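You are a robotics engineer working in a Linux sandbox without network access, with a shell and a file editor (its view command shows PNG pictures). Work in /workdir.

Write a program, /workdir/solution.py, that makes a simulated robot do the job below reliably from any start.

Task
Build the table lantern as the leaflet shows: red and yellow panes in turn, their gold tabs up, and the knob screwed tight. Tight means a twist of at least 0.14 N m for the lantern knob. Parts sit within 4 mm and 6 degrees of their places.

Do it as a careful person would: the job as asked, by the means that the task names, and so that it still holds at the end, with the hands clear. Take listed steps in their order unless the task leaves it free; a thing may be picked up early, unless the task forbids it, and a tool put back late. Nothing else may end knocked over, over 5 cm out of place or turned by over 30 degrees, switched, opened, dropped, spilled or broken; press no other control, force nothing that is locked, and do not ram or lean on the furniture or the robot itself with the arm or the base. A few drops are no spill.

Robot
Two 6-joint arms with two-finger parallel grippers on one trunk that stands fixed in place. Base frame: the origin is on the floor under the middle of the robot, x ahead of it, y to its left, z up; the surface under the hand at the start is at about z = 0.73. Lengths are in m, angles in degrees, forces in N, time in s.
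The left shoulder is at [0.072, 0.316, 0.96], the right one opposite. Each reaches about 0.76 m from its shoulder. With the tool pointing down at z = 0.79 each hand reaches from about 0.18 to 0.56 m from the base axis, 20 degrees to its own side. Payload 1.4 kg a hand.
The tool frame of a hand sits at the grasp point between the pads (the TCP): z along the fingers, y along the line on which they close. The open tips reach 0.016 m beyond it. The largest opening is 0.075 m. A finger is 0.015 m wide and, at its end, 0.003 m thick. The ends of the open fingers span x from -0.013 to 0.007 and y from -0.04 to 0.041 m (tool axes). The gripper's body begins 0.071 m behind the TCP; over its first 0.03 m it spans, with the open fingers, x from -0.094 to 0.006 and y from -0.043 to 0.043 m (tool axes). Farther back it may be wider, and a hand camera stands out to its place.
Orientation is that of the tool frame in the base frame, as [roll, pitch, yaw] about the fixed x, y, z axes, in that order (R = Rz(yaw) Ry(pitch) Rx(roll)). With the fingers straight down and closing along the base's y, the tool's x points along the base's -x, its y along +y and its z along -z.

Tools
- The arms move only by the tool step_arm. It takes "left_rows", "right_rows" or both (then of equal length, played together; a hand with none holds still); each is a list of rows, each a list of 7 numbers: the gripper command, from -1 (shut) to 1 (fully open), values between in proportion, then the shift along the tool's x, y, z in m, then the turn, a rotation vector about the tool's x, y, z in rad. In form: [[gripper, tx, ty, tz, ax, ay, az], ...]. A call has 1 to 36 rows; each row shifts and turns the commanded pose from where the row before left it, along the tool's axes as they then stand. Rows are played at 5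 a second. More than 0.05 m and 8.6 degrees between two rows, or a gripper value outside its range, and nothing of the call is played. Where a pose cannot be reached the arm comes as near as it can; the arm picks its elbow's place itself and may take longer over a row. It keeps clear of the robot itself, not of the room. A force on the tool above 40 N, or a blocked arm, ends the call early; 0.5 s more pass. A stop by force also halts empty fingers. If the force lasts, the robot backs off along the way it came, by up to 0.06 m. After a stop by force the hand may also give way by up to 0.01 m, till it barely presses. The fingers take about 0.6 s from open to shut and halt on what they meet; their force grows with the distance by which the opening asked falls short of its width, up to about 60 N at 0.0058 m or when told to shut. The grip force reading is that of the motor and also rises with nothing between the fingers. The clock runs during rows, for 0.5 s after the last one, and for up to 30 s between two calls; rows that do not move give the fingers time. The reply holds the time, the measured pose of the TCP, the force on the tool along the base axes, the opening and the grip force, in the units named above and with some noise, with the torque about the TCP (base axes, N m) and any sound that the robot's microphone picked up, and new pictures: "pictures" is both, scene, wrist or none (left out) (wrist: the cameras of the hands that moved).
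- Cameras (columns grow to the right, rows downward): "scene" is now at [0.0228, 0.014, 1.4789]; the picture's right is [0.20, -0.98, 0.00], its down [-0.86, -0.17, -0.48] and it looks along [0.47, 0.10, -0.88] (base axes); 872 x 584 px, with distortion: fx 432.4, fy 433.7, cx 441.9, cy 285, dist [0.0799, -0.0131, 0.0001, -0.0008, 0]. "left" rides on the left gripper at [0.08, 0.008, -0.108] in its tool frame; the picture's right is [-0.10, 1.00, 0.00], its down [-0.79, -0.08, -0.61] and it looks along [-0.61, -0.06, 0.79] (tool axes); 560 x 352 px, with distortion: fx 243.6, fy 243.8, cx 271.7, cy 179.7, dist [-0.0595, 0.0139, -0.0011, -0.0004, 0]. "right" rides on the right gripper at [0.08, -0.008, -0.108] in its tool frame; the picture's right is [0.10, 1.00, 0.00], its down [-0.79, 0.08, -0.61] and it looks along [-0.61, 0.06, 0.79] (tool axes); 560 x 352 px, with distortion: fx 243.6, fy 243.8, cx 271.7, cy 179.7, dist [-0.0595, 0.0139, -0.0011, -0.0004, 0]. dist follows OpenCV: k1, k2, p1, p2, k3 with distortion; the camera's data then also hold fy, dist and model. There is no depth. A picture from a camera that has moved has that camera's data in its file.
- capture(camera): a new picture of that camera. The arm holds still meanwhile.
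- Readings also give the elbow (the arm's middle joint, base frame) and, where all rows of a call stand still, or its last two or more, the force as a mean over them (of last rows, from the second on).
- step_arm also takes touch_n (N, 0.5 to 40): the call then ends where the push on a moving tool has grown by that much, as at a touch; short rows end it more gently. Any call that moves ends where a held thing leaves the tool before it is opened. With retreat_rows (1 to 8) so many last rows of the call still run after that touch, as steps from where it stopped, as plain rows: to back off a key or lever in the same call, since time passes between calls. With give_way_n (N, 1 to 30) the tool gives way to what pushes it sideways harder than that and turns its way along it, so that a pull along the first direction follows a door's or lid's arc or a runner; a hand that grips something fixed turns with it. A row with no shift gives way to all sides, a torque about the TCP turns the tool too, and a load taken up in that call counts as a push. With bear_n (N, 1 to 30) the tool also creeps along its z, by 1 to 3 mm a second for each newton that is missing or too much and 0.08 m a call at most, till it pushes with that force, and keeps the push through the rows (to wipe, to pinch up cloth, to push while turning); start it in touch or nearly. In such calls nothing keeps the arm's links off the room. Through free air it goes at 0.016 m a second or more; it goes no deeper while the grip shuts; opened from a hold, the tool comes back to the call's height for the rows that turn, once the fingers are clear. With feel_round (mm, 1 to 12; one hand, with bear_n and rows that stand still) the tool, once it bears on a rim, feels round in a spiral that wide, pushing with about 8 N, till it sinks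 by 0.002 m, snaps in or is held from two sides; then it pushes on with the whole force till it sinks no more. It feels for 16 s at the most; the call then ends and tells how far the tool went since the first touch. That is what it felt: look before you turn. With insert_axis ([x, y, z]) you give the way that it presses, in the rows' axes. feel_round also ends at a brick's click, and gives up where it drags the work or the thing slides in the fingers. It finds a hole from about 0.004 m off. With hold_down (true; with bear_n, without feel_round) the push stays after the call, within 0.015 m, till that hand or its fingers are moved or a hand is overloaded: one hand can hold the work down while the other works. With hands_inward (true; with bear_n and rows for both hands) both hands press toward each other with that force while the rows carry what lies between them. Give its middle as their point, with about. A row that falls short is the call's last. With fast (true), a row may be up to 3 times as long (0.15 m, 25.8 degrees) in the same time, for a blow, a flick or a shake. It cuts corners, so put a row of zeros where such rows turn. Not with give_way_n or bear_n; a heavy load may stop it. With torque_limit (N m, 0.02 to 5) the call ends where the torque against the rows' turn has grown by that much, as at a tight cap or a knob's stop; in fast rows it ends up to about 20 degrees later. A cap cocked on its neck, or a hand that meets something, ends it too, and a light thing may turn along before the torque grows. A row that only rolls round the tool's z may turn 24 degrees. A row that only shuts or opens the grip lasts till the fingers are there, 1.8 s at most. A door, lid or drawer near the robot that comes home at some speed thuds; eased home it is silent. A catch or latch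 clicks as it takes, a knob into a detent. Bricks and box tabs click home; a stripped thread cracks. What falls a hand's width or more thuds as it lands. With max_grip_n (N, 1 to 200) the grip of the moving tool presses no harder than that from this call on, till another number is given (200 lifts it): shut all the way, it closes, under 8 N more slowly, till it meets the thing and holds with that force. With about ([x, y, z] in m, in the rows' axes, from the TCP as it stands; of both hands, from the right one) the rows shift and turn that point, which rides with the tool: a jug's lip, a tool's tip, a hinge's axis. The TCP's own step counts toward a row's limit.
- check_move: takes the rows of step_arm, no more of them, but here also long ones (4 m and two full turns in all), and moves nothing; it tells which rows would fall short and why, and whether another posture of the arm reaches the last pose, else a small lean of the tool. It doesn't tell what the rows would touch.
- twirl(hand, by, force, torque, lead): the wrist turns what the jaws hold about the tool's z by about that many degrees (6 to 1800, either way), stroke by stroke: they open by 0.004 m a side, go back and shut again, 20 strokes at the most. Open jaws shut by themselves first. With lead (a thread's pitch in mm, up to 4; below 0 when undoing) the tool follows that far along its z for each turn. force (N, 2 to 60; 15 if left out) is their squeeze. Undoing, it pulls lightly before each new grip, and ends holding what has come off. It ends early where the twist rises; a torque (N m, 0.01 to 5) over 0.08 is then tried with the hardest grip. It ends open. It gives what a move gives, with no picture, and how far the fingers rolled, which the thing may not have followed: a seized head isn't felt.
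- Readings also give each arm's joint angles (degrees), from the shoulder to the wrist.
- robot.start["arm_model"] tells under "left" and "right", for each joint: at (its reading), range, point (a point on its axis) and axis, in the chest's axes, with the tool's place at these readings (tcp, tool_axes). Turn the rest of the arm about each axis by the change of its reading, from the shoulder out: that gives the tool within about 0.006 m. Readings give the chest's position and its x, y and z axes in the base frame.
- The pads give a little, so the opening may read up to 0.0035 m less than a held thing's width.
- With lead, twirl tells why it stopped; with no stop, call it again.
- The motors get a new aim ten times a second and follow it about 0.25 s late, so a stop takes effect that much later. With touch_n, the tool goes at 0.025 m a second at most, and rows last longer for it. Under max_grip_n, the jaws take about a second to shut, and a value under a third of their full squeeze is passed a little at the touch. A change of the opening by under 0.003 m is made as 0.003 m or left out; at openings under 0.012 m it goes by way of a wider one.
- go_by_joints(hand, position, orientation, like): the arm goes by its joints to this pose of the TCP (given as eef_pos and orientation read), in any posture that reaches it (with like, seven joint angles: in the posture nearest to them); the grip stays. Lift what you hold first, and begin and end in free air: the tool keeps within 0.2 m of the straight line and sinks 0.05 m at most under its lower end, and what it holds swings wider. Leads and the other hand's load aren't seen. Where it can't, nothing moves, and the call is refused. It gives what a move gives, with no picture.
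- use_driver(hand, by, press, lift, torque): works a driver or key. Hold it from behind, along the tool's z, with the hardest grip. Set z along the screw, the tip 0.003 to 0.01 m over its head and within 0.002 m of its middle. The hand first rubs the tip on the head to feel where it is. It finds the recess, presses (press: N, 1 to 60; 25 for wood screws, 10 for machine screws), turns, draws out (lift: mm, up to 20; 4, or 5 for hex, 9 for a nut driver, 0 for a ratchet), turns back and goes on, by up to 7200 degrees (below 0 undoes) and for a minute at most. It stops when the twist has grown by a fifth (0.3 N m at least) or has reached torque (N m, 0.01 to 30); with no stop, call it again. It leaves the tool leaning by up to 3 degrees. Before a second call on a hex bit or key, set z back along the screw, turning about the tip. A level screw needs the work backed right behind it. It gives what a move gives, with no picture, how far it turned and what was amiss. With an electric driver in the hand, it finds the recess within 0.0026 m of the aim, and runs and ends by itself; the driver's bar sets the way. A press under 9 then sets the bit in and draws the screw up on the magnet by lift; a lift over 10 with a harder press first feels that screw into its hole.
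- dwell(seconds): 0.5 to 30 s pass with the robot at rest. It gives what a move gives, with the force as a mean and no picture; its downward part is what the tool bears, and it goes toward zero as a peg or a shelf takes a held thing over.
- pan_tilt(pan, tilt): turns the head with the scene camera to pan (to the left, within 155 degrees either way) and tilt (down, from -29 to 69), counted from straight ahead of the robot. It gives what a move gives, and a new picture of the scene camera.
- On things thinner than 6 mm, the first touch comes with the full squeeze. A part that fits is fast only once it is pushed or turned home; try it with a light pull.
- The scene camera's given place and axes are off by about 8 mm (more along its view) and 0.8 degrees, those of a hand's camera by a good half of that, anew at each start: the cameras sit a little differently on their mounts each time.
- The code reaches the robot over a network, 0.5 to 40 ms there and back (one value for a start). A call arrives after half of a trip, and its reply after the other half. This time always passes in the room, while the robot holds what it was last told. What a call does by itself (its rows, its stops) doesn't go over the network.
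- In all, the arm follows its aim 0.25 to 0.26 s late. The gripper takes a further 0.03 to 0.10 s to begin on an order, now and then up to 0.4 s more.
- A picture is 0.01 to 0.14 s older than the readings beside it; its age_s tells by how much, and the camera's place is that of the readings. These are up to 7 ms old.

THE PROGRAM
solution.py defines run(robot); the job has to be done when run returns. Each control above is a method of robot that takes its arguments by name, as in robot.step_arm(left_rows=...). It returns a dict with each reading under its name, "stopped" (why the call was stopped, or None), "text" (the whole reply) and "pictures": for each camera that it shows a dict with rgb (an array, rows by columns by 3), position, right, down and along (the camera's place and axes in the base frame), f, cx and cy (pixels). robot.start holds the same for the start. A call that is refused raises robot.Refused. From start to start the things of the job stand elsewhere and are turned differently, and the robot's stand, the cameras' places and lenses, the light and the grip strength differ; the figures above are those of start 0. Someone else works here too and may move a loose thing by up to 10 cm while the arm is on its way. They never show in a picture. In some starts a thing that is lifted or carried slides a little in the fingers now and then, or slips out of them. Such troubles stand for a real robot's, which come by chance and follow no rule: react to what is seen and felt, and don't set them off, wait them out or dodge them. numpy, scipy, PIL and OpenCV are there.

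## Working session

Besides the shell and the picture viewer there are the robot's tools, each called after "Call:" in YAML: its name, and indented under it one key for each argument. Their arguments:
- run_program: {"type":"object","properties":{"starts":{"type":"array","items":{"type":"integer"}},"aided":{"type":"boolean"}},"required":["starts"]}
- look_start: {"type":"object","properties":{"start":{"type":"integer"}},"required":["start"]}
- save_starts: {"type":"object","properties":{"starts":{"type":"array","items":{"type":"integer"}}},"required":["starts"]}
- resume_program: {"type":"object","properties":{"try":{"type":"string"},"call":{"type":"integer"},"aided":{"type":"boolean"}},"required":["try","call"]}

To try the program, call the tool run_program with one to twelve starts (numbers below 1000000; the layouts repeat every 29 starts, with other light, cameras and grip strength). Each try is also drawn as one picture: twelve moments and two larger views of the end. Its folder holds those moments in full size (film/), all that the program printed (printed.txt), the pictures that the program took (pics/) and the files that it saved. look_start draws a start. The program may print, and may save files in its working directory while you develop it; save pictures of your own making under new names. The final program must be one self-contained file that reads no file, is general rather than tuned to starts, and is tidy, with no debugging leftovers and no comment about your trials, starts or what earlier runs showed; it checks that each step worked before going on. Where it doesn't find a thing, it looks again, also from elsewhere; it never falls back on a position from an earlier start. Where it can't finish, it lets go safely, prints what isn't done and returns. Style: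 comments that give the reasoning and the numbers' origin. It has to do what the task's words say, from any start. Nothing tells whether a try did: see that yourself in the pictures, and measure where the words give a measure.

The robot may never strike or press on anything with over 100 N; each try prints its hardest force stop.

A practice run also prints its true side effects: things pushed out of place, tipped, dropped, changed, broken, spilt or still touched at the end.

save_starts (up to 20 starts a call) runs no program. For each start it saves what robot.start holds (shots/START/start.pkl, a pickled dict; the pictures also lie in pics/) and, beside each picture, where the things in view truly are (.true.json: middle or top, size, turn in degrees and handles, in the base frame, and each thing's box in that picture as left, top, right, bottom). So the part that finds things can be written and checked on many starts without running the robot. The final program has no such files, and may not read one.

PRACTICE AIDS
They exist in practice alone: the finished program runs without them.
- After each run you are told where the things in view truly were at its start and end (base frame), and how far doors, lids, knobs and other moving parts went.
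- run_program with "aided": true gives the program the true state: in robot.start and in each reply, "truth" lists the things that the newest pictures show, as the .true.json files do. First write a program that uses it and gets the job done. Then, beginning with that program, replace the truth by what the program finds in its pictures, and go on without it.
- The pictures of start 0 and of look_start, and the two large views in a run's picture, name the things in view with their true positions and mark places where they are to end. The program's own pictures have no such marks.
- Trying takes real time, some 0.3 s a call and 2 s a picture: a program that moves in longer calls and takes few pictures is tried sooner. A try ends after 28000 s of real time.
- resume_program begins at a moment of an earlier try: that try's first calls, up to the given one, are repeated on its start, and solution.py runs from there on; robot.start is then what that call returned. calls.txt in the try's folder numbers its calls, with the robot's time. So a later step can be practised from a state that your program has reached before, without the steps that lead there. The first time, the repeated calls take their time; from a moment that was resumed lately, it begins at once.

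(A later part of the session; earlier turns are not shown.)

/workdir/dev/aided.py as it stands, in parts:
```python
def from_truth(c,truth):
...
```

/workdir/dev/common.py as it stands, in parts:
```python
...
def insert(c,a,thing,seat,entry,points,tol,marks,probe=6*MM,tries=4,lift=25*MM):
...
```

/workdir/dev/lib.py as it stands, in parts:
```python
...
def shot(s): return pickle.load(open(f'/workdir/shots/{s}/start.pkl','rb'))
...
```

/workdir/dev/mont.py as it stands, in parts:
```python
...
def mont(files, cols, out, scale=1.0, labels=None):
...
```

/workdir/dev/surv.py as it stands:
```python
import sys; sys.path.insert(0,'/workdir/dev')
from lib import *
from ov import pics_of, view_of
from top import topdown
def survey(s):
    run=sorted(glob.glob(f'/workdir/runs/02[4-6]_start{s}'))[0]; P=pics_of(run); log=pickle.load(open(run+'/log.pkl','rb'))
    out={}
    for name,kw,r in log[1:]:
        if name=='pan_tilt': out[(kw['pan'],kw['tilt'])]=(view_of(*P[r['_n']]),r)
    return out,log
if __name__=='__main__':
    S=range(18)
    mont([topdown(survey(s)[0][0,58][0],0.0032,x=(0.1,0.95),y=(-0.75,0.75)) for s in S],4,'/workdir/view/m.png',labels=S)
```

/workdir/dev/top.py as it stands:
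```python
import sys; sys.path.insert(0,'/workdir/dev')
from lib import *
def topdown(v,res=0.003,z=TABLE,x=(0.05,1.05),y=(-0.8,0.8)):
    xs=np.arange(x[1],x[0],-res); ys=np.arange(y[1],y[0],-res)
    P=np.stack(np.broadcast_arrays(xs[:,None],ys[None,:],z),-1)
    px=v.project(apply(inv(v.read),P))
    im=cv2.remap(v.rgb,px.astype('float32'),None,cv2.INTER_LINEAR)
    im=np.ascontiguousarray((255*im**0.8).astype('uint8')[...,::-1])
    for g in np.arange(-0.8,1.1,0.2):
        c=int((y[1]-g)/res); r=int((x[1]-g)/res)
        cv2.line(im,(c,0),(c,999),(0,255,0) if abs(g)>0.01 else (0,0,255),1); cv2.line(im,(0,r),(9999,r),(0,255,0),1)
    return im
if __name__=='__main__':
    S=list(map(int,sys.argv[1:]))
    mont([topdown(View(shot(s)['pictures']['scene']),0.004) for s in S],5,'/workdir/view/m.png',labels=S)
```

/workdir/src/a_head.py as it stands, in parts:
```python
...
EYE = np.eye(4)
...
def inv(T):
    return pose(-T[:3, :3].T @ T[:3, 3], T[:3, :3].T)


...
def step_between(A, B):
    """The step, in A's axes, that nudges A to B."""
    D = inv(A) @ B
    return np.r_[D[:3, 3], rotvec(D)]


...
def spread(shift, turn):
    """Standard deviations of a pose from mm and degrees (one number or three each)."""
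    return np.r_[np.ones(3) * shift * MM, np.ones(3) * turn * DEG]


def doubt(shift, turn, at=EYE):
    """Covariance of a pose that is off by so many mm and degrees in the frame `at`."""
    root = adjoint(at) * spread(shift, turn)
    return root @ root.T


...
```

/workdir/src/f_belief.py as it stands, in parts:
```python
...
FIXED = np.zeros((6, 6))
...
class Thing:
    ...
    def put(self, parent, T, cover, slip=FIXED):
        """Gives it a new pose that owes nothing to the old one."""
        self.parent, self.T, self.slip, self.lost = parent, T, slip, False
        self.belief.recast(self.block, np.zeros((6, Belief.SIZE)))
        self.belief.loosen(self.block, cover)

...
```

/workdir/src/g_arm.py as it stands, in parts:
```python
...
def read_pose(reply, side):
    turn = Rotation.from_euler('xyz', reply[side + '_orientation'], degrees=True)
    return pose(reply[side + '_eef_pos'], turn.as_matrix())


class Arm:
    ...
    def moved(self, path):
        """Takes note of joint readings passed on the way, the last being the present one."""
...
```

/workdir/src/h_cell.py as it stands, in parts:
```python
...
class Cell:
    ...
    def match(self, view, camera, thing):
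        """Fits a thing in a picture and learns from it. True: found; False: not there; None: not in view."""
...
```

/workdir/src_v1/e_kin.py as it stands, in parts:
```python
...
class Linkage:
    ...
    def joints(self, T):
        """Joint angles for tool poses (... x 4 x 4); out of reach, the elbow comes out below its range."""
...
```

View /workdir/view/m.png

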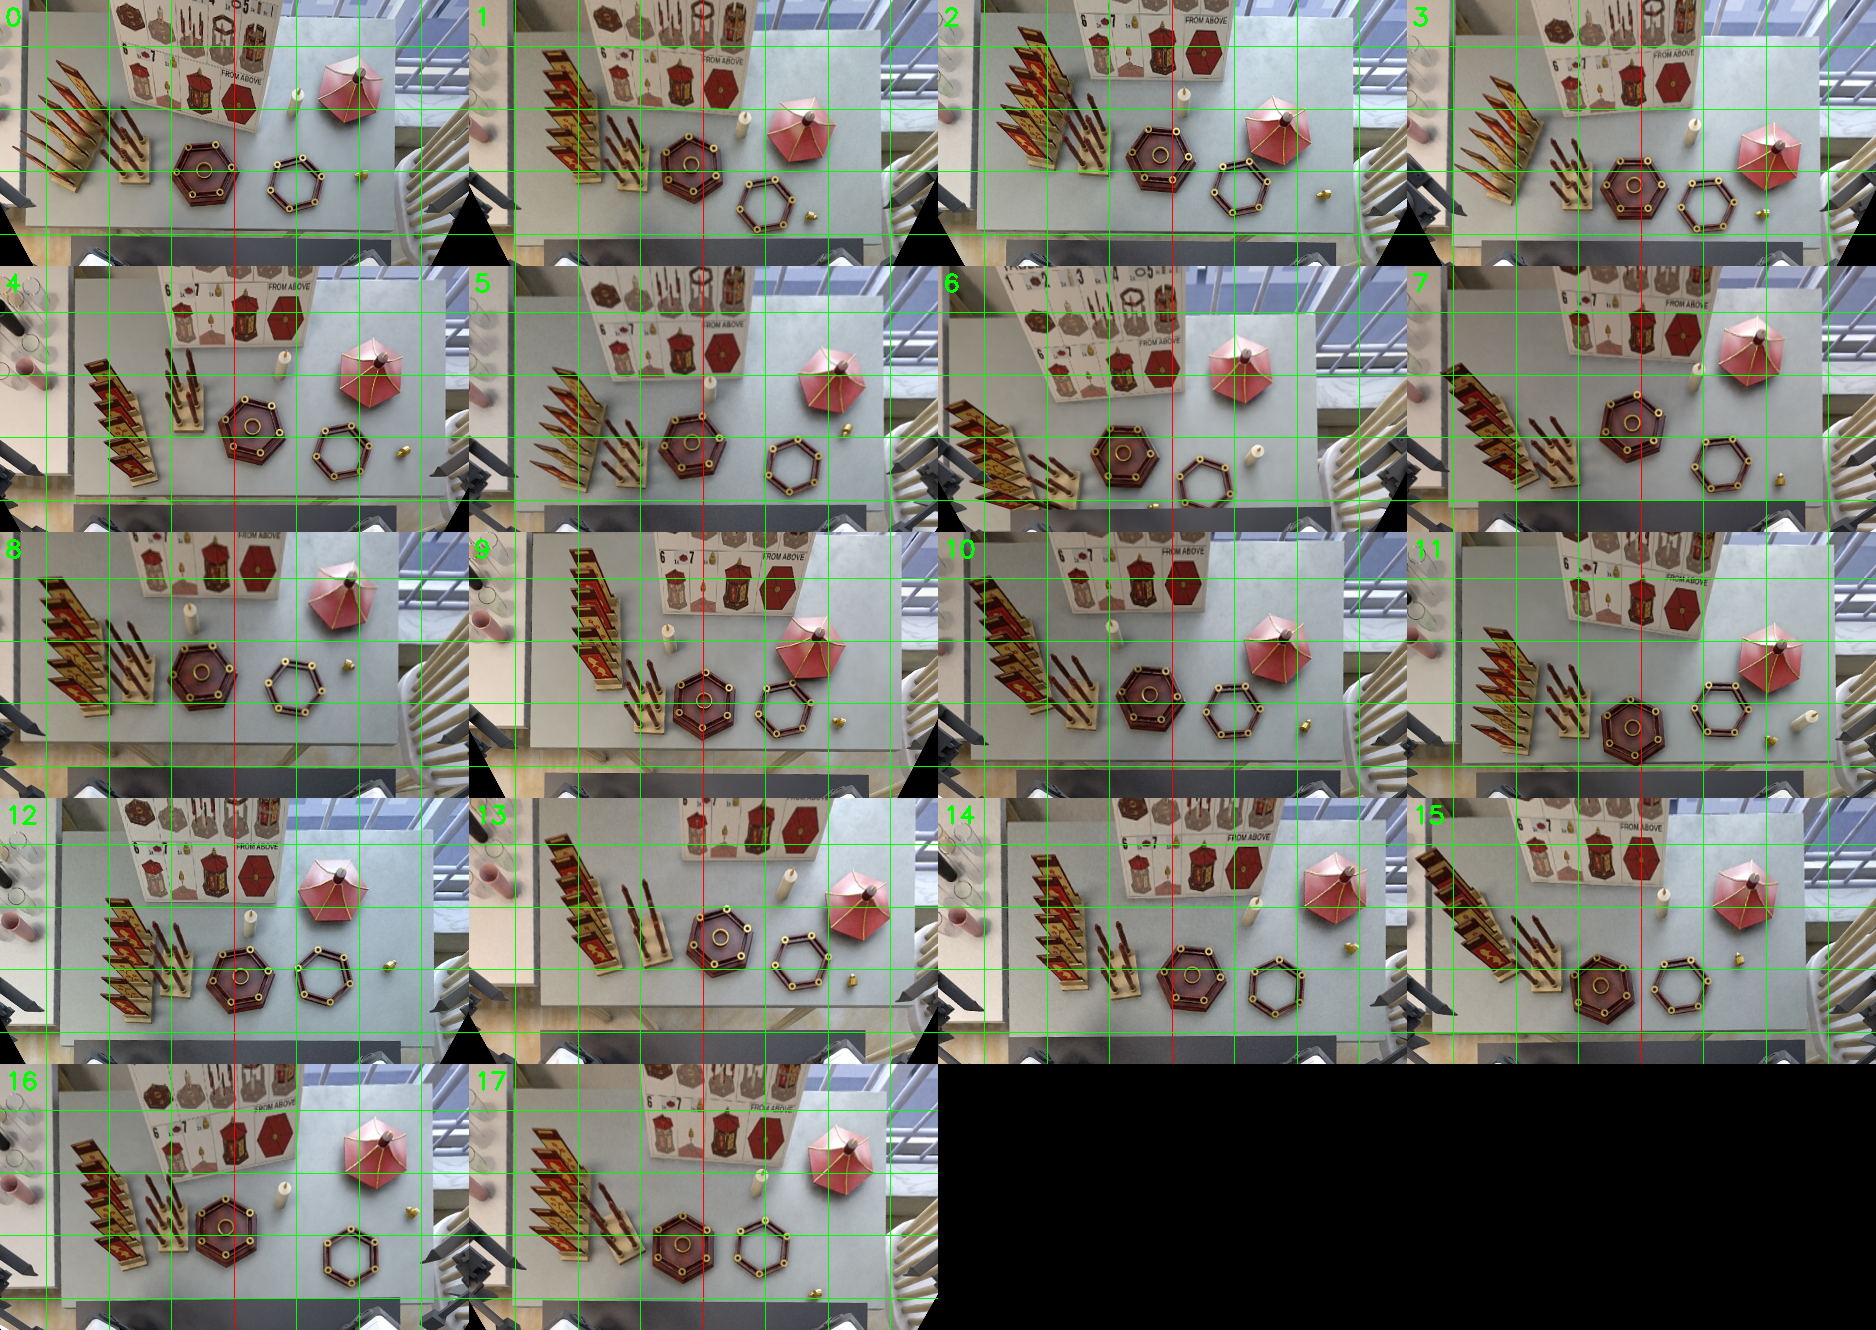

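Call:
run_program:
  starts: [18,19,20,21,22,23,24,25,26,27,28]
  aided: true

```text
start 18: the program ran to its end; ended at 18 s after 8 calls; force stops 0; side effects: none; picture: runs/026_start18/film.png
truly, at the start (base frame, m): lantern foot middle [0.498, -0.007, 0.75], turned -74.0 degrees; battery candle middle [0.573, -0.193, 0.777], turned -31.0 degrees; lantern post middle [0.277, 0.241, 0.82], turned 175.0 degrees; lantern post middle [0.332, 0.236, 0.82], turned 175.0 degrees; lantern post middle [0.386, 0.231, 0.82], turned 175.0 degrees; lantern post middle [0.272, 0.187, 0.82], turned 175.0 degrees; lantern post middle [0.327, 0.182, 0.82], turned 175.0 degrees; lantern post middle [0.382, 0.178, 0.82], turned 175.0 degrees; fish pane middle [0.333, 0.407, 0.82], turned -103.0 degrees; blossom pane middle [0.379, 0.396, 0.82], turned -103.0 degrees; fish pane middle [0.476, 0.373, 0.82], turned -103.0 degrees; blossom pane middle [0.43, 0.384, 0.82], turned -103.0 degrees; fish pane middle [0.525, 0.361, 0.82], turned -103.0 degrees; blossom pane middle [0.573, 0.349, 0.82], turned -103.0 degrees; crown frame middle [0.396, -0.332, 0.736], turned -165.0 degrees; lantern roof middle [0.677, -0.387, 0.779], turned 8.0 degrees
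truly, at the end (base frame, m): lantern foot middle [0.498, -0.007, 0.75], turned -74.0 degrees; battery candle middle [0.573, -0.193, 0.777], turned -31.0 degrees; lantern post middle [0.277, 0.241, 0.82], turned 175.0 degrees; lantern post middle [0.332, 0.236, 0.82], turned 175.0 degrees; lantern post middle [0.386, 0.231, 0.82], turned 175.0 degrees; lantern post middle [0.272, 0.187, 0.82], turned 175.0 degrees; lantern post middle [0.327, 0.182, 0.82], turned 175.0 degrees; lantern post middle [0.382, 0.178, 0.82], turned 175.0 degrees; fish pane middle [0.333, 0.407, 0.82], turned -103.0 degrees; blossom pane middle [0.379, 0.396, 0.82], turned -103.0 degrees; fish pane middle [0.476, 0.373, 0.82], turned -103.0 degrees; blossom pane middle [0.43, 0.384, 0.82], turned -103.0 degrees; fish pane middle [0.525, 0.361, 0.82], turned -103.0 degrees; blossom pane middle [0.573, 0.349, 0.82], turned -103.0 degrees; crown frame middle [0.396, -0.332, 0.736], turned -165.0 degrees; lantern roof middle [0.677, -0.387, 0.779], turned 8.0 degrees

start 19: the program ran to its end; ended at 18 s after 8 calls; force stops 0; side effects: none; picture: runs/026_start19/film.png
truly, at the start (base frame, m): lantern foot middle [0.405, -0.03, 0.75], turned -90.0 degrees; battery candle middle [0.517, -0.188, 0.777], turned -98.0 degrees; lantern post middle [0.258, 0.204, 0.82], turned 168.0 degrees; lantern post middle [0.312, 0.193, 0.82], turned 168.0 degrees; lantern post middle [0.366, 0.182, 0.82], turned 168.0 degrees; lantern post middle [0.247, 0.151, 0.82], turned 168.0 degrees; lantern post middle [0.301, 0.14, 0.82], turned 168.0 degrees; lantern post middle [0.355, 0.129, 0.82], turned 168.0 degrees; fish pane middle [0.34, 0.393, 0.82], turned -107.0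 degrees; blossom pane middle [0.385, 0.38, 0.82], turned -107.0 degrees; fish pane middle [0.481, 0.351, 0.82], turned -107.0 degrees; blossom pane middle [0.436, 0.365, 0.82], turned -107.0 degrees; fish pane middle [0.529, 0.337, 0.82], turned -107.0 degrees; blossom pane middle [0.577, 0.322, 0.82], turned -107.0 degrees; crown frame middle [0.305, -0.282, 0.736], turned -78.0 degrees; lantern roof middle [0.663, -0.432, 0.779], turned -62.0 degrees
truly, at the end (base frame, m): lantern foot middle [0.405, -0.03, 0.75], turned -90.0 degrees; battery candle middle [0.517, -0.188, 0.777], turned -98.0 degrees; lantern post middle [0.258, 0.204, 0.82], turned 168.0 degrees; lantern post middle [0.312, 0.193, 0.82], turned 168.0 degrees; lantern post middle [0.366, 0.182, 0.82], turned 168.0 degrees; lantern post middle [0.247, 0.151, 0.82], turned 168.0 degrees; lantern post middle [0.301, 0.14, 0.82], turned 168.0 degrees; lantern post middle [0.355, 0.129, 0.82], turned 168.0 degrees; fish pane middle [0.34, 0.393, 0.82], turned -107.0 degrees; blossom pane middle [0.385, 0.38, 0.82], turned -107.0 degrees; fish pane middle [0.481, 0.351, 0.82], turned -107.0 degrees; blossom pane middle [0.436, 0.365, 0.82], turned -107.0 degrees; fish pane middle [0.529, 0.337, 0.82], turned -107.0 degrees; blossom pane middle [0.577, 0.322, 0.82], turned -107.0 degrees; crown frame middle [0.305, -0.282, 0.736], turned -78.0 degrees; lantern roof middle [0.663, -0.432, 0.779], turned -62.0 degrees

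start 20: the program ran to its end; ended at 16 s after 8 calls; force stops 0; side effects: none; picture: runs/026_start20/film.png
truly, at the start (base frame, m): lantern foot middle [0.361, -0.038, 0.75], turned 179.0 degrees; battery candle middle [0.417, -0.242, 0.777], turned -12.0 degrees; lantern post middle [0.429, 0.157, 0.82], turned -173.0 degrees; lantern post middle [0.483, 0.164, 0.82], turned -173.0 degrees; lantern post middle [0.538, 0.171, 0.82], turned -173.0 degrees; lantern post middle [0.435, 0.103, 0.82], turned -173.0 degrees; lantern post middle [0.49, 0.11, 0.82], turned -173.0 degrees; lantern post middle [0.545, 0.117, 0.82], turned -173.0 degrees; fish pane middle [0.256, 0.298, 0.82], turned -79.0 degrees; blossom pane middle [0.304, 0.311, 0.82], turned -79.0 degrees; fish pane middle [0.402, 0.33, 0.82], turned -79.0 degrees; blossom pane middle [0.354, 0.321, 0.82], turned -79.0 degrees; fish pane middle [0.451, 0.34, 0.82], turned -79.0 degrees; blossom pane middle [0.5, 0.349, 0.82], turned -79.0 degrees; crown frame middle [0.281, -0.405, 0.736], turned 85.0 degrees; lantern roof middle [0.566, -0.509, 0.779], turned -15.0 degrees
truly, at the end (base frame, m): lantern foot middle [0.361, -0.038, 0.75], turned 179.0 degrees; battery candle middle [0.417, -0.242, 0.777], turned -12.0 degrees; lantern post middle [0.429, 0.157, 0.82], turned -173.0 degrees; lantern post middle [0.483, 0.164, 0.82], turned -173.0 degrees; lantern post middle [0.538, 0.171, 0.82], turned -173.0 degrees; lantern post middle [0.435, 0.103, 0.82], turned -173.0 degrees; lantern post middle [0.49, 0.11, 0.82], turned -173.0 degrees; lantern post middle [0.545, 0.117, 0.82], turned -173.0 degrees; fish pane middle [0.256, 0.298, 0.82], turned -79.0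 degrees; blossom pane middle [0.304, 0.311, 0.82], turned -79.0 degrees; fish pane middle [0.402, 0.33, 0.82], turned -79.0 degrees; blossom pane middle [0.354, 0.321, 0.82], turned -79.0 degrees; fish pane middle [0.451, 0.34, 0.82], turned -79.0 degrees; blossom pane middle [0.5, 0.349, 0.82], turned -79.0 degrees; crown frame middle [0.281, -0.405, 0.736], turned 85.0 degrees; lantern roof middle [0.566, -0.509, 0.779], turned -15.0 degrees

start 21: the program ran to its end; ended at 15 s after 8 calls; force stops 0; side effects: none; picture: runs/026_start21/film.png
truly, at the start (base frame, m): lantern foot middle [0.445, 0.081, 0.75], turned 11.0 degrees; battery candle middle [0.545, -0.102, 0.777], turned -34.0 degrees; lantern post middle [0.269, 0.319, 0.82], turned -166.0 degrees; lantern post middle [0.323, 0.333, 0.82], turned -166.0 degrees; lantern post middle [0.376, 0.346, 0.82], turned -166.0 degrees; lantern post middle [0.282, 0.267, 0.82], turned -166.0 degrees; lantern post middle [0.335, 0.28, 0.82], turned -166.0 degrees; lantern post middle [0.389, 0.293, 0.82], turned -166.0 degrees; fish pane middle [0.274, 0.44, 0.82], turned -78.0 degrees; blossom pane middle [0.32, 0.45, 0.82], turned -78.0 degrees; fish pane middle [0.418, 0.47, 0.82], turned -78.0 degrees; blossom pane middle [0.372, 0.461, 0.82], turned -78.0 degrees; fish pane middle [0.467, 0.481, 0.82], turned -78.0 degrees; blossom pane middle [0.516, 0.491, 0.82], turned -78.0 degrees; crown frame middle [0.375, -0.179, 0.736], turned -82.0 degrees; lantern roof middle [0.591, -0.299, 0.779], turned -92.0 degrees
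truly, at the end (base frame, m): lantern foot middle [0.445, 0.081, 0.75], turned 11.0 degrees; battery candle middle [0.545, -0.102, 0.777], turned -34.0 degrees; lantern post middle [0.269, 0.319, 0.82], turned -166.0 degrees; lantern post middle [0.323, 0.333, 0.82], turned -166.0 degrees; lantern post middle [0.376, 0.346, 0.82], turned -166.0 degrees; lantern post middle [0.282, 0.267, 0.82], turned -166.0 degrees; lantern post middle [0.335, 0.28, 0.82], turned -166.0 degrees; lantern post middle [0.389, 0.293, 0.82], turned -166.0 degrees; fish pane middle [0.274, 0.44, 0.82], turned -78.0 degrees; blossom pane middle [0.32, 0.45, 0.82], turned -78.0 degrees; fish pane middle [0.418, 0.47, 0.82], turned -78.0 degrees; blossom pane middle [0.372, 0.461, 0.82], turned -78.0 degrees; fish pane middle [0.467, 0.481, 0.82], turned -78.0 degrees; blossom pane middle [0.516, 0.491, 0.82], turned -78.0 degrees; crown frame middle [0.375, -0.179, 0.736], turned -82.0 degrees; lantern roof middle [0.591, -0.299, 0.779], turned -92.0 degrees

start 22: the program ran to its end; ended at 18 s after 8 calls; force stops 0; side effects: none; picture: runs/026_start22/film.png
truly, at the start (base frame, m): lantern foot middle [0.447, 0.101, 0.75], turned -19.0 degrees; battery candle middle [0.603, 0.295, 0.777], turned -14.0 degrees; lantern post middle [0.422, 0.335, 0.82], turned 174.0 degrees; lantern post middle [0.477, 0.329, 0.82], turned 174.0 degrees; lantern post middle [0.531, 0.323, 0.82], turned 174.0 degrees; lantern post middle [0.416, 0.281, 0.82], turned 174.0 degrees; lantern post middle [0.471, 0.275, 0.82], turned 174.0 degrees; lantern post middle [0.526, 0.269, 0.82], turned 174.0 degrees; fish pane middle [0.34, 0.501, 0.82], turned -101.0 degrees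; blossom pane middle [0.387, 0.492, 0.82], turned -101.0 degrees; fish pane middle [0.485, 0.473, 0.82], turned -101.0 degrees; blossom pane middle [0.439, 0.482, 0.82], turned -101.0 degrees; fish pane middle [0.534, 0.464, 0.82], turned -101.0 degrees; blossom pane middle [0.583, 0.454, 0.82], turned -101.0 degrees; crown frame middle [0.446, -0.197, 0.736], turned -82.0 degrees; lantern roof middle [0.725, -0.285, 0.779], turned 50.0 degrees
truly, at the end (base frame, m): lantern foot middle [0.447, 0.101, 0.75], turned -19.0 degrees; battery candle middle [0.603, 0.295, 0.777], turned -14.0 degrees; lantern post middle [0.422, 0.335, 0.82], turned 174.0 degrees; lantern post middle [0.477, 0.329, 0.82], turned 174.0 degrees; lantern post middle [0.531, 0.323, 0.82], turned 174.0 degrees; lantern post middle [0.416, 0.281, 0.82], turned 174.0 degrees; lantern post middle [0.471, 0.275, 0.82], turned 174.0 degrees; lantern post middle [0.526, 0.269, 0.82], turned 174.0 degrees; fish pane middle [0.34, 0.501, 0.82], turned -101.0 degrees; blossom pane middle [0.387, 0.492, 0.82], turned -101.0 degrees; fish pane middle [0.485, 0.473, 0.82], turned -101.0 degrees; blossom pane middle [0.439, 0.482, 0.82], turned -101.0 degrees; fish pane middle [0.534, 0.464, 0.82], turned -101.0 degrees; blossom pane middle [0.583, 0.454, 0.82], turned -101.0 degrees; crown frame middle [0.446, -0.197, 0.736], turned -82.0 degrees; lantern roof middle [0.725, -0.285, 0.779], turned 50.0 degrees

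start 23: the program ran to its end; ended at 18 s after 8 calls; force stops 0; side effects: none; picture: runs/026_start23/film.png
truly, at the start (base frame, m): lantern foot middle [0.401, 0.025, 0.75], turned -88.0 degrees; battery candle middle [0.254, -0.392, 0.777], turned 116.0 degrees; lantern post middle [0.261, 0.239, 0.82], turned -178.0 degrees; lantern post middle [0.316, 0.241, 0.82], turned -178.0 degrees; lantern post middle [0.371, 0.243, 0.82], turned -178.0 degrees; lantern post middle [0.263, 0.185, 0.82], turned -178.0 degrees; lantern post middle [0.318, 0.187, 0.82], turned -178.0 degrees; lantern post middle [0.373, 0.189, 0.82], turned -178.0 degrees; fish pane middle [0.275, 0.457, 0.82], turned -113.0 degrees; blossom pane middle [0.319, 0.439, 0.82], turned -113.0 degrees; fish pane middle [0.411, 0.4, 0.82], turned -113.0 degrees; blossom pane middle [0.368, 0.418, 0.82], turned -113.0 degrees; fish pane middle [0.458, 0.381, 0.82], turned -113.0 degrees; blossom pane middle [0.504, 0.362, 0.82], turned -113.0 degrees; crown frame middle [0.31, -0.215, 0.736], turned -78.0 degrees; lantern roof middle [0.438, -0.328, 0.779], turned -62.0 degrees
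truly, at the end (base frame, m): lantern foot middle [0.401, 0.025, 0.75], turned -88.0 degrees; battery candle middle [0.254, -0.392, 0.777], turned 116.0 degrees; lantern post middle [0.261, 0.239, 0.82], turned -178.0 degrees; lantern post middle [0.316, 0.241, 0.82], turned -178.0 degrees; lantern post middle [0.371, 0.243, 0.82], turned -178.0 degrees; lantern post middle [0.263, 0.185, 0.82], turned -178.0 degrees; lantern post middle [0.318, 0.187, 0.82], turned -178.0 degrees; lantern post middle [0.373, 0.189, 0.82], turned -178.0 degrees; fish pane middle [0.275, 0.457, 0.82], turned -113.0 degrees; blossom pane middle [0.319, 0.439, 0.82], turned -113.0 degrees; fish pane middle [0.411, 0.4, 0.82], turned -113.0 degrees; blossom pane middle [0.368, 0.418, 0.82], turned -113.0 degrees; fish pane middle [0.458, 0.381, 0.82], turned -113.0 degrees; blossom pane middle [0.504, 0.362, 0.82], turned -113.0 degrees; crown frame middle [0.31, -0.215, 0.736], turned -78.0 degrees; lantern roof middle [0.438, -0.328, 0.779], turned -62.0 degrees

start 24: the program ran to its end; ended at 18 s after 8 calls; force stops 0; side effects: none; picture: runs/026_start24/film.png
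truly, at the start (base frame, m): lantern foot middle [0.53, 0.141, 0.75], turned 178.0 degrees; battery candle middle [0.536, -0.009, 0.777], turned 121.0 degrees; lantern post middle [0.318, 0.356, 0.82], turned -177.0 degrees; lantern post middle [0.373, 0.359, 0.82], turned -177.0 degrees; lantern post middle [0.428, 0.362, 0.82], turned -177.0 degrees; lantern post middle [0.321, 0.302, 0.82], turned -177.0 degrees; lantern post middle [0.376, 0.305, 0.82], turned -177.0 degrees; lantern post middle [0.431, 0.308, 0.82], turned -177.0 degrees; fish pane middle [0.365, 0.456, 0.82], turned -79.0 degrees; blossom pane middle [0.411, 0.465, 0.82], turned -79.0 degrees; fish pane middle [0.51, 0.484, 0.82], turned -79.0 degrees; blossom pane middle [0.463, 0.475, 0.82], turned -79.0 degrees; fish pane middle [0.559, 0.493, 0.82], turned -79.0 degrees; blossom pane middle [0.608, 0.502, 0.82], turned -79.0 degrees; crown frame middle [0.366, -0.144, 0.736], turned -88.0 degrees; lantern roof middle [0.558, -0.244, 0.779], turned -98.0 degrees
truly, at the end (base frame, m): lantern foot middle [0.53, 0.141, 0.75], turned 178.0 degrees; battery candle middle [0.536, -0.009, 0.777], turned 121.0 degrees; lantern post middle [0.318, 0.356, 0.82], turned -177.0 degrees; lantern post middle [0.373, 0.359, 0.82], turned -177.0 degrees; lantern post middle [0.428, 0.362, 0.82], turned -177.0 degrees; lantern post middle [0.321, 0.302, 0.82], turned -177.0 degrees; lantern post middle [0.376, 0.305, 0.82], turned -177.0 degrees; lantern post middle [0.431, 0.308, 0.82], turned -177.0 degrees; fish pane middle [0.365, 0.456, 0.82], turned -79.0 degrees; blossom pane middle [0.411, 0.465, 0.82], turned -79.0 degrees; fish pane middle [0.51, 0.484, 0.82], turned -79.0 degrees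; blossom pane middle [0.463, 0.475, 0.82], turned -79.0 degrees; fish pane middle [0.559, 0.493, 0.82], turned -79.0 degrees; blossom pane middle [0.608, 0.502, 0.82], turned -79.0 degrees; crown frame middle [0.366, -0.144, 0.736], turned -88.0 degrees; lantern roof middle [0.558, -0.244, 0.779], turned -98.0 degrees

start 25: the program ran to its end; ended at 18 s after 8 calls; force stops 0; side effects: none; picture: runs/026_start25/film.png
truly, at the start (base frame, m): lantern foot middle [0.411, 0.068, 0.75], turned 175.0 degrees; battery candle middle [0.543, -0.188, 0.777], turned -137.0 degrees; lantern post middle [0.331, 0.315, 0.82], turned 166.0 degrees; lantern post middle [0.384, 0.302, 0.82], turned 166.0 degrees; lantern post middle [0.437, 0.288, 0.82], turned 166.0 degrees; lantern post middle [0.318, 0.263, 0.82], turned 166.0 degrees; lantern post middle [0.371, 0.249, 0.82], turned 166.0 degrees; lantern post middle [0.424, 0.236, 0.82], turned 166.0 degrees; fish pane middle [0.244, 0.402, 0.82], turned -82.0 degrees; blossom pane middle [0.291, 0.408, 0.82], turned -82.0 degrees; fish pane middle [0.39, 0.423, 0.82], turned -82.0 degrees; blossom pane middle [0.343, 0.416, 0.82], turned -82.0 degrees; fish pane middle [0.439, 0.43, 0.82], turned -82.0 degrees; blossom pane middle [0.489, 0.437, 0.82], turned -82.0 degrees; crown frame middle [0.392, -0.188, 0.736], turned -75.0 degrees; lantern roof middle [0.376, -0.449, 0.779], turned 4.0 degrees
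truly, at the end (base frame, m): lantern foot middle [0.411, 0.068, 0.75], turned 175.0 degrees; battery candle middle [0.543, -0.188, 0.777], turned -137.0 degrees; lantern post middle [0.331, 0.315, 0.82], turned 166.0 degrees; lantern post middle [0.384, 0.302, 0.82], turned 166.0 degrees; lantern post middle [0.437, 0.288, 0.82], turned 166.0 degrees; lantern post middle [0.318, 0.263, 0.82], turned 166.0 degrees; lantern post middle [0.371, 0.249, 0.82], turned 166.0 degrees; lantern post middle [0.424, 0.236, 0.82], turned 166.0 degrees; fish pane middle [0.244, 0.402, 0.82], turned -82.0 degrees; blossom pane middle [0.291, 0.408, 0.82], turned -82.0 degrees; fish pane middle [0.39, 0.423, 0.82], turned -82.0 degrees; blossom pane middle [0.343, 0.416, 0.82], turned -82.0 degrees; fish pane middle [0.439, 0.43, 0.82], turned -82.0 degrees; blossom pane middle [0.489, 0.437, 0.82], turned -82.0 degrees; crown frame middle [0.392, -0.188, 0.736], turned -75.0 degrees; lantern roof middle [0.376, -0.449, 0.779], turned 4.0 degrees

start 26: the program ran to its end; ended at 17 s after 8 calls; force stops 0; side effects: none; picture: runs/026_start26/film.png
truly, at the start (base frame, m): lantern foot middle [0.521, 0.037, 0.75], turned -79.0 degrees; battery candle middle [0.525, -0.191, 0.777], turned 4.0 degrees; lantern post middle [0.35, 0.296, 0.82], turned 177.0 degrees; lantern post middle [0.405, 0.293, 0.82], turned 177.0 degrees; lantern post middle [0.46, 0.29, 0.82], turned 177.0 degrees; lantern post middle [0.347, 0.242, 0.82], turned 177.0 degrees; lantern post middle [0.402, 0.239, 0.82], turned 177.0 degrees; lantern post middle [0.457, 0.236, 0.82], turned 177.0 degrees; fish pane middle [0.371, 0.395, 0.82], turned -79.0 degrees; blossom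 pane middle [0.417, 0.404, 0.82], turned -79.0 degrees; fish pane middle [0.515, 0.423, 0.82], turned -79.0 degrees; blossom pane middle [0.469, 0.414, 0.82], turned -79.0 degrees; fish pane middle [0.564, 0.433, 0.82], turned -79.0 degrees; blossom pane middle [0.613, 0.442, 0.82], turned -79.0 degrees; crown frame middle [0.362, -0.224, 0.736], turned 96.0 degrees; lantern roof middle [0.616, -0.388, 0.779], turned -56.0 degrees
truly, at the end (base frame, m): lantern foot middle [0.521, 0.037, 0.75], turned -79.0 degrees; battery candle middle [0.525, -0.191, 0.777], turned 4.0 degrees; lantern post middle [0.35, 0.296, 0.82], turned 177.0 degrees; lantern post middle [0.405, 0.293, 0.82], turned 177.0 degrees; lantern post middle [0.46, 0.29, 0.82], turned 177.0 degrees; lantern post middle [0.347, 0.242, 0.82], turned 177.0 degrees; lantern post middle [0.402, 0.239, 0.82], turned 177.0 degrees; lantern post middle [0.457, 0.236, 0.82], turned 177.0 degrees; fish pane middle [0.371, 0.395, 0.82], turned -79.0 degrees; blossom pane middle [0.417, 0.404, 0.82], turned -79.0 degrees; fish pane middle [0.515, 0.423, 0.82], turned -79.0 degrees; blossom pane middle [0.469, 0.414, 0.82], turned -79.0 degrees; fish pane middle [0.564, 0.433, 0.82], turned -79.0 degrees; blossom pane middle [0.613, 0.442, 0.82], turned -79.0 degrees; crown frame middle [0.362, -0.224, 0.736], turned 96.0 degrees; lantern roof middle [0.616, -0.388, 0.779], turned -56.0 degrees

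start 27: the program ran to its end; ended at 20 s after 8 calls; force stops 0; side effects: none; picture: runs/026_start27/film.png
truly, at the start (base frame, m): lantern foot middle [0.399, 0.136, 0.75], turned -92.0 degrees; battery candle middle [0.544, 0.077, 0.777], turned 3.0 degrees; lantern post middle [0.305, 0.367, 0.82], turned -163.0 degrees; lantern post middle [0.358, 0.383, 0.82], turned -163.0 degrees; lantern post middle [0.41, 0.4, 0.82], turned -163.0 degrees; lantern post middle [0.321, 0.315, 0.82], turned -163.0 degrees; lantern post middle [0.374, 0.332, 0.82], turned -163.0 degrees; lantern post middle [0.426, 0.348, 0.82], turned -163.0 degrees; fish pane middle [0.336, 0.507, 0.82], turned -94.0 degrees; blossom pane middle [0.384, 0.504, 0.82], turned -94.0 degrees; fish pane middle [0.483, 0.497, 0.82], turned -94.0 degrees; blossom pane middle [0.436, 0.5, 0.82], turned -94.0 degrees; fish pane middle [0.533, 0.494, 0.82], turned -94.0 degrees; blossom pane middle [0.583, 0.491, 0.82], turned -94.0 degrees; crown frame middle [0.34, -0.144, 0.736], turned -71.0 degrees; lantern roof middle [0.583, -0.159, 0.779], turned -6.0 degrees
truly, at the end (base frame, m): lantern foot middle [0.399, 0.136, 0.75], turned -92.0 degrees; battery candle middle [0.544, 0.077, 0.777], turned 3.0 degrees; lantern post middle [0.305, 0.367, 0.82], turned -163.0 degrees; lantern post middle [0.358, 0.383, 0.82], turned -163.0 degrees; lantern post middle [0.41, 0.4, 0.82], turned -163.0 degrees; lantern post middle [0.321, 0.315, 0.82], turned -163.0 degrees; lantern post middle [0.374, 0.332, 0.82], turned -163.0 degrees; lantern post middle [0.426, 0.348, 0.82], turned -163.0 degrees; fish pane middle [0.336, 0.507, 0.82], turned -94.0 degrees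; blossom pane middle [0.384, 0.504, 0.82], turned -94.0 degrees; fish pane middle [0.483, 0.497, 0.82], turned -94.0 degrees; blossom pane middle [0.436, 0.5, 0.82], turned -94.0 degrees; fish pane middle [0.533, 0.494, 0.82], turned -94.0 degrees; blossom pane middle [0.583, 0.491, 0.82], turned -94.0 degrees; crown frame middle [0.34, -0.144, 0.736], turned -71.0 degrees; lantern roof middle [0.583, -0.159, 0.779], turned -6.0 degrees

start 28: the program ran to its end; ended at 18 s after 8 calls; force stops 0; side effects: none; picture: runs/026_start28/film.png
truly, at the start (base frame, m): lantern foot middle [0.349, 0.088, 0.75], turned 99.0 degrees; battery candle middle [0.504, -0.05, 0.777], turned -86.0 degrees; lantern post middle [0.287, 0.343, 0.82], turned 176.0 degrees; lantern post middle [0.342, 0.34, 0.82], turned 176.0 degrees; lantern post middle [0.397, 0.336, 0.82], turned 176.0 degrees; lantern post middle [0.283, 0.29, 0.82], turned 176.0 degrees; lantern post middle [0.338, 0.286, 0.82], turned 176.0 degrees; lantern post middle [0.393, 0.282, 0.82], turned 176.0 degrees; fish pane middle [0.36, 0.44, 0.82], turned -83.0 degrees; blossom pane middle [0.406, 0.446, 0.82], turned -83.0 degrees; fish pane middle [0.506, 0.458, 0.82], turned -83.0 degrees; blossom pane middle [0.459, 0.452, 0.82], turned -83.0 degrees; fish pane middle [0.555, 0.464, 0.82], turned -83.0 degrees; blossom pane middle [0.605, 0.471, 0.82], turned -83.0 degrees; crown frame middle [0.31, -0.165, 0.736], turned -78.0 degrees; lantern roof middle [0.497, -0.294, 0.779], turned -95.0 degrees
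truly, at the end (base frame, m): lantern foot middle [0.349, 0.088, 0.75], turned 99.0 degrees; battery candle middle [0.504, -0.05, 0.777], turned -86.0 degrees; lantern post middle [0.287, 0.343, 0.82], turned 176.0 degrees; lantern post middle [0.342, 0.34, 0.82], turned 176.0 degrees; lantern post middle [0.397, 0.336, 0.82], turned 176.0 degrees; lantern post middle [0.283, 0.29, 0.82], turned 176.0 degrees; lantern post middle [0.338, 0.286, 0.82], turned 176.0 degrees; lantern post middle [0.393, 0.282, 0.82], turned 176.0 degrees; fish pane middle [0.36, 0.44, 0.82], turned -83.0 degrees; blossom pane middle [0.406, 0.446, 0.82], turned -83.0 degrees; fish pane middle [0.506, 0.458, 0.82], turned -83.0 degrees; blossom pane middle [0.459, 0.452, 0.82], turned -83.0 degrees; fish pane middle [0.555, 0.464, 0.82], turned -83.0 degrees; blossom pane middle [0.605, 0.471, 0.82], turned -83.0 degrees; crown frame middle [0.31, -0.165, 0.736], turned -78.0 degrees; lantern roof middle [0.497, -0.294, 0.779], turned -95.0 degrees
```

```bash
cd /workdir; sed -i 's/S=range(18)/S=range(18,29)/' dev/surv.py; python3 dev/surv.py
```

```text
(no output)
```

View /workdir/view/m.png

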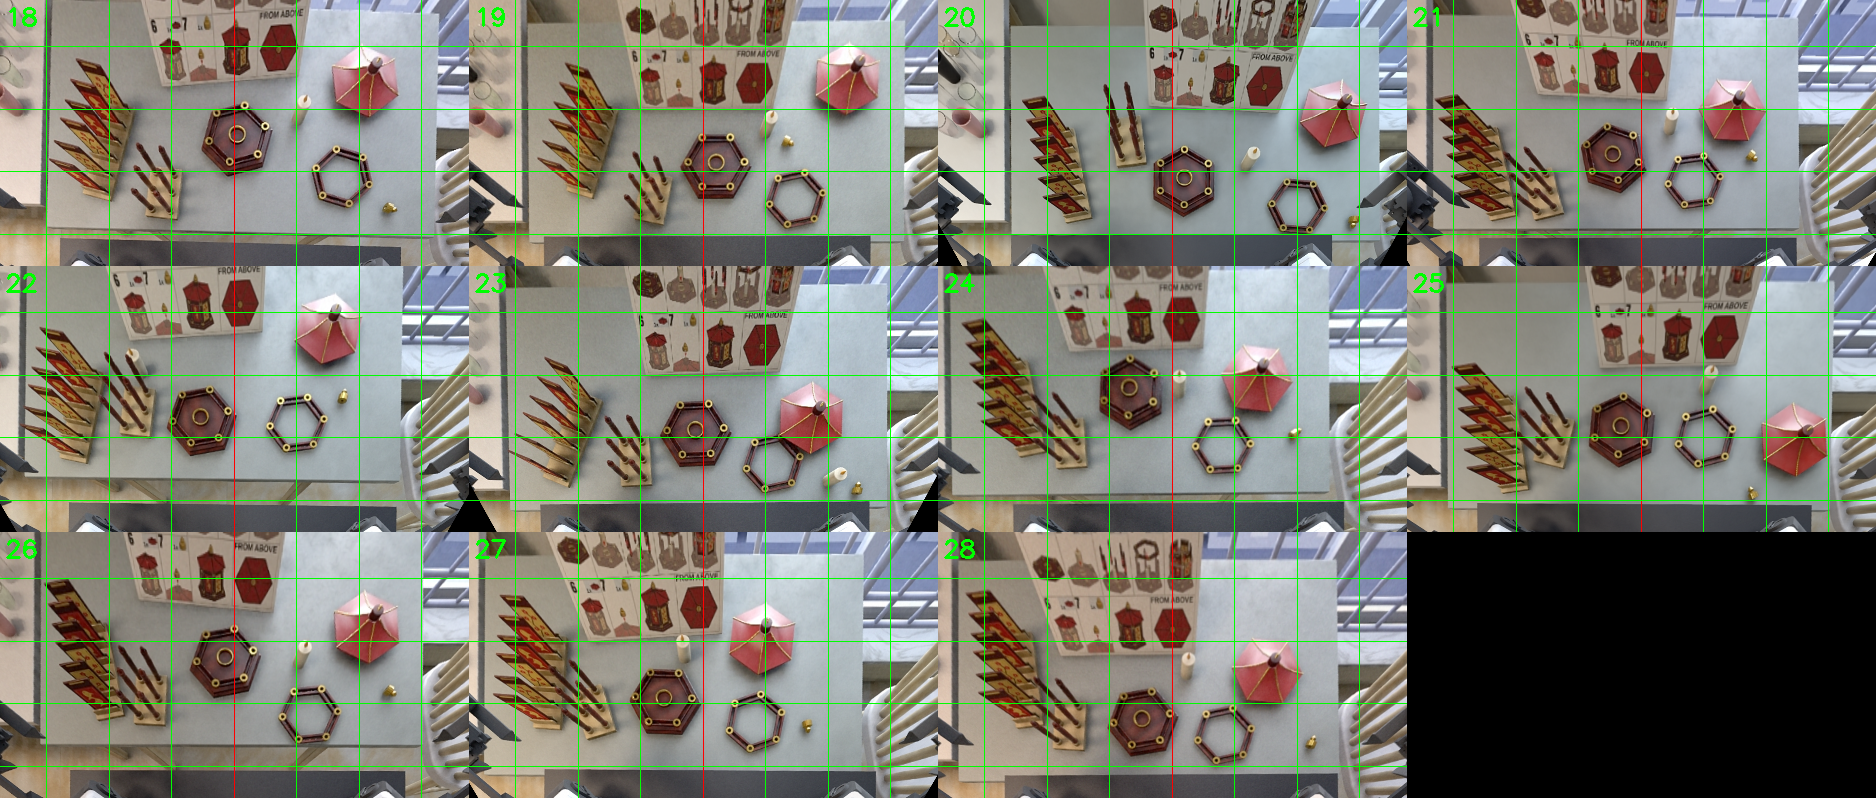

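```bash
cd /workdir; cat > dev/cal.py <<'E'
import sys; sys.path.insert(0,'/workdir/dev')
from surv import *
exec(open('/workdir/dev/aided.py').read())
class Dummy:
    class Refused(Exception): pass
    def __init__(s,start): s.start=start
def parked(s,cls=None):
    V,log=survey(s); c=(cls or Hands)(Dummy(shot(s))); v,r=V[0,58]
    for a in c.arms: a.moved([a.linkage.joints(read_pose(r,a.side))]); a.command=read_pose(r,a.side)
    c.head.put(None,v.read,doubt([5,5,8],0.7))
    return c,V,r
def calibrated(s):
    c,V,r=parked(s); from_truth(c,r['truth'])
    for t in c.things:
        if t.parent is None: c.belief.cover[t.block,t.block]*=0.1; t.slip=FIXED
    for t in c.things: c.match(V[0,58][0],c.head,t)
    return c,V,r
if __name__=='__main__':
    H={}
    for s in range(29):
        c,V,r=calibrated(s); H[s]=inv(V[0,58][0].read)@c.head.T; print(s,(step_between(EYE,H[s])/spread(1,1)).round(1),end='; ')
    pickle.dump(H,open('/workdir/dev/heads.pkl','wb'))
E
python3 dev/cal.py; python3 - <<'E'
import sys; sys.path.insert(0,'/workdir/dev')
from surv import *
ims=[]
for s in (6,13):
    V,_=survey(s)
    ims+= [(255*V[k][0].rgb**0.8).astype('uint8')[...,::-1] for k in [(0,58),(-70,25)]]
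mont(ims,2,'/workdir/view/m.png')
E
```

```text
0 [  2.4  -1.  -12.6   0.3   0.2  -0.8]; 1 [  2.5  -2.4 -10.7   0.3   0.    0.2]; 2 [-0.1  2.5  8.5  0.7  0.  -0.6]; 3 [ 0.6 -1.5 -6.9  0.9 -0.2 -0.2]; 4 [-0.5 -2.2 -3.7  0.1 -0.  -0.2]; 5 [-1.7 -1.4 -6.2  0.3 -0.1  0.1]; 6 [ 4.4 -7.4 -5.1  0.5  0.4  0.6]; 7 [ 0.3  7.5 -2.3 -0.   0.1  0.2]; 8 [-1.5  4.   2.1 -0.2  0.4 -0.6]; 9 [-3.7 -2.5 -0.5  0.6 -0.4 -0.3]; 10 [-4.6 -2.5 -1.8 -0.2 -0.6  0.1]; 11 [2.7 0.8 2.5 0.4 0.3 0.3]; 12 [ 1.  -3.4  5.1  0.6 -0.5  0. ]; 13 [-1.7  7.8 -7.  -0.5  0.3 -0.1]; 14 [ 1.4 -1.9  6.5 -0.3  0.1  0.3]; 15 [ 3.1 -3.8  8.5  0.7  0.2  0.6]; 16 [-0.9  2.6 -5.4 -0.2 -0.1  0.8]; 17 [-2.1  1.2 -1.4  0.1 -0.2 -0.4]; 18 [ 3.1  1.7 32.2  0.2 -0.2 -1.5]; 19 [-1.8 -0.2  0.1 -0.4 -0.3  0.2]; 20 [ -4.3   3.2 -13.6  -0.    0.5  -0. ]; 21 [  1.9  -1.  -16.5   0.4   0.5  -0.1]; 22 [ 8.3 -2.5  4.4 -0.2 -0.4 -0.5]; 23 [-1.8 -1.9  6.3 -0.6  0.2  0.5]; 24 [-2.9  3.6  8.2 -0.2 -0.5  0.7]; 25 [ 2.2 -0.1 17.4 -0.6 -0.6 -0.1]; 26 [-1.8  4.1 17.3 -0.  -0.4 -0. ]; 27 [-4.2  1.2 10.4 -0.1 -0.8 -0.1]; 28 [-0.7 -0.2 17.   0.5  0.4  0.2]; 
```

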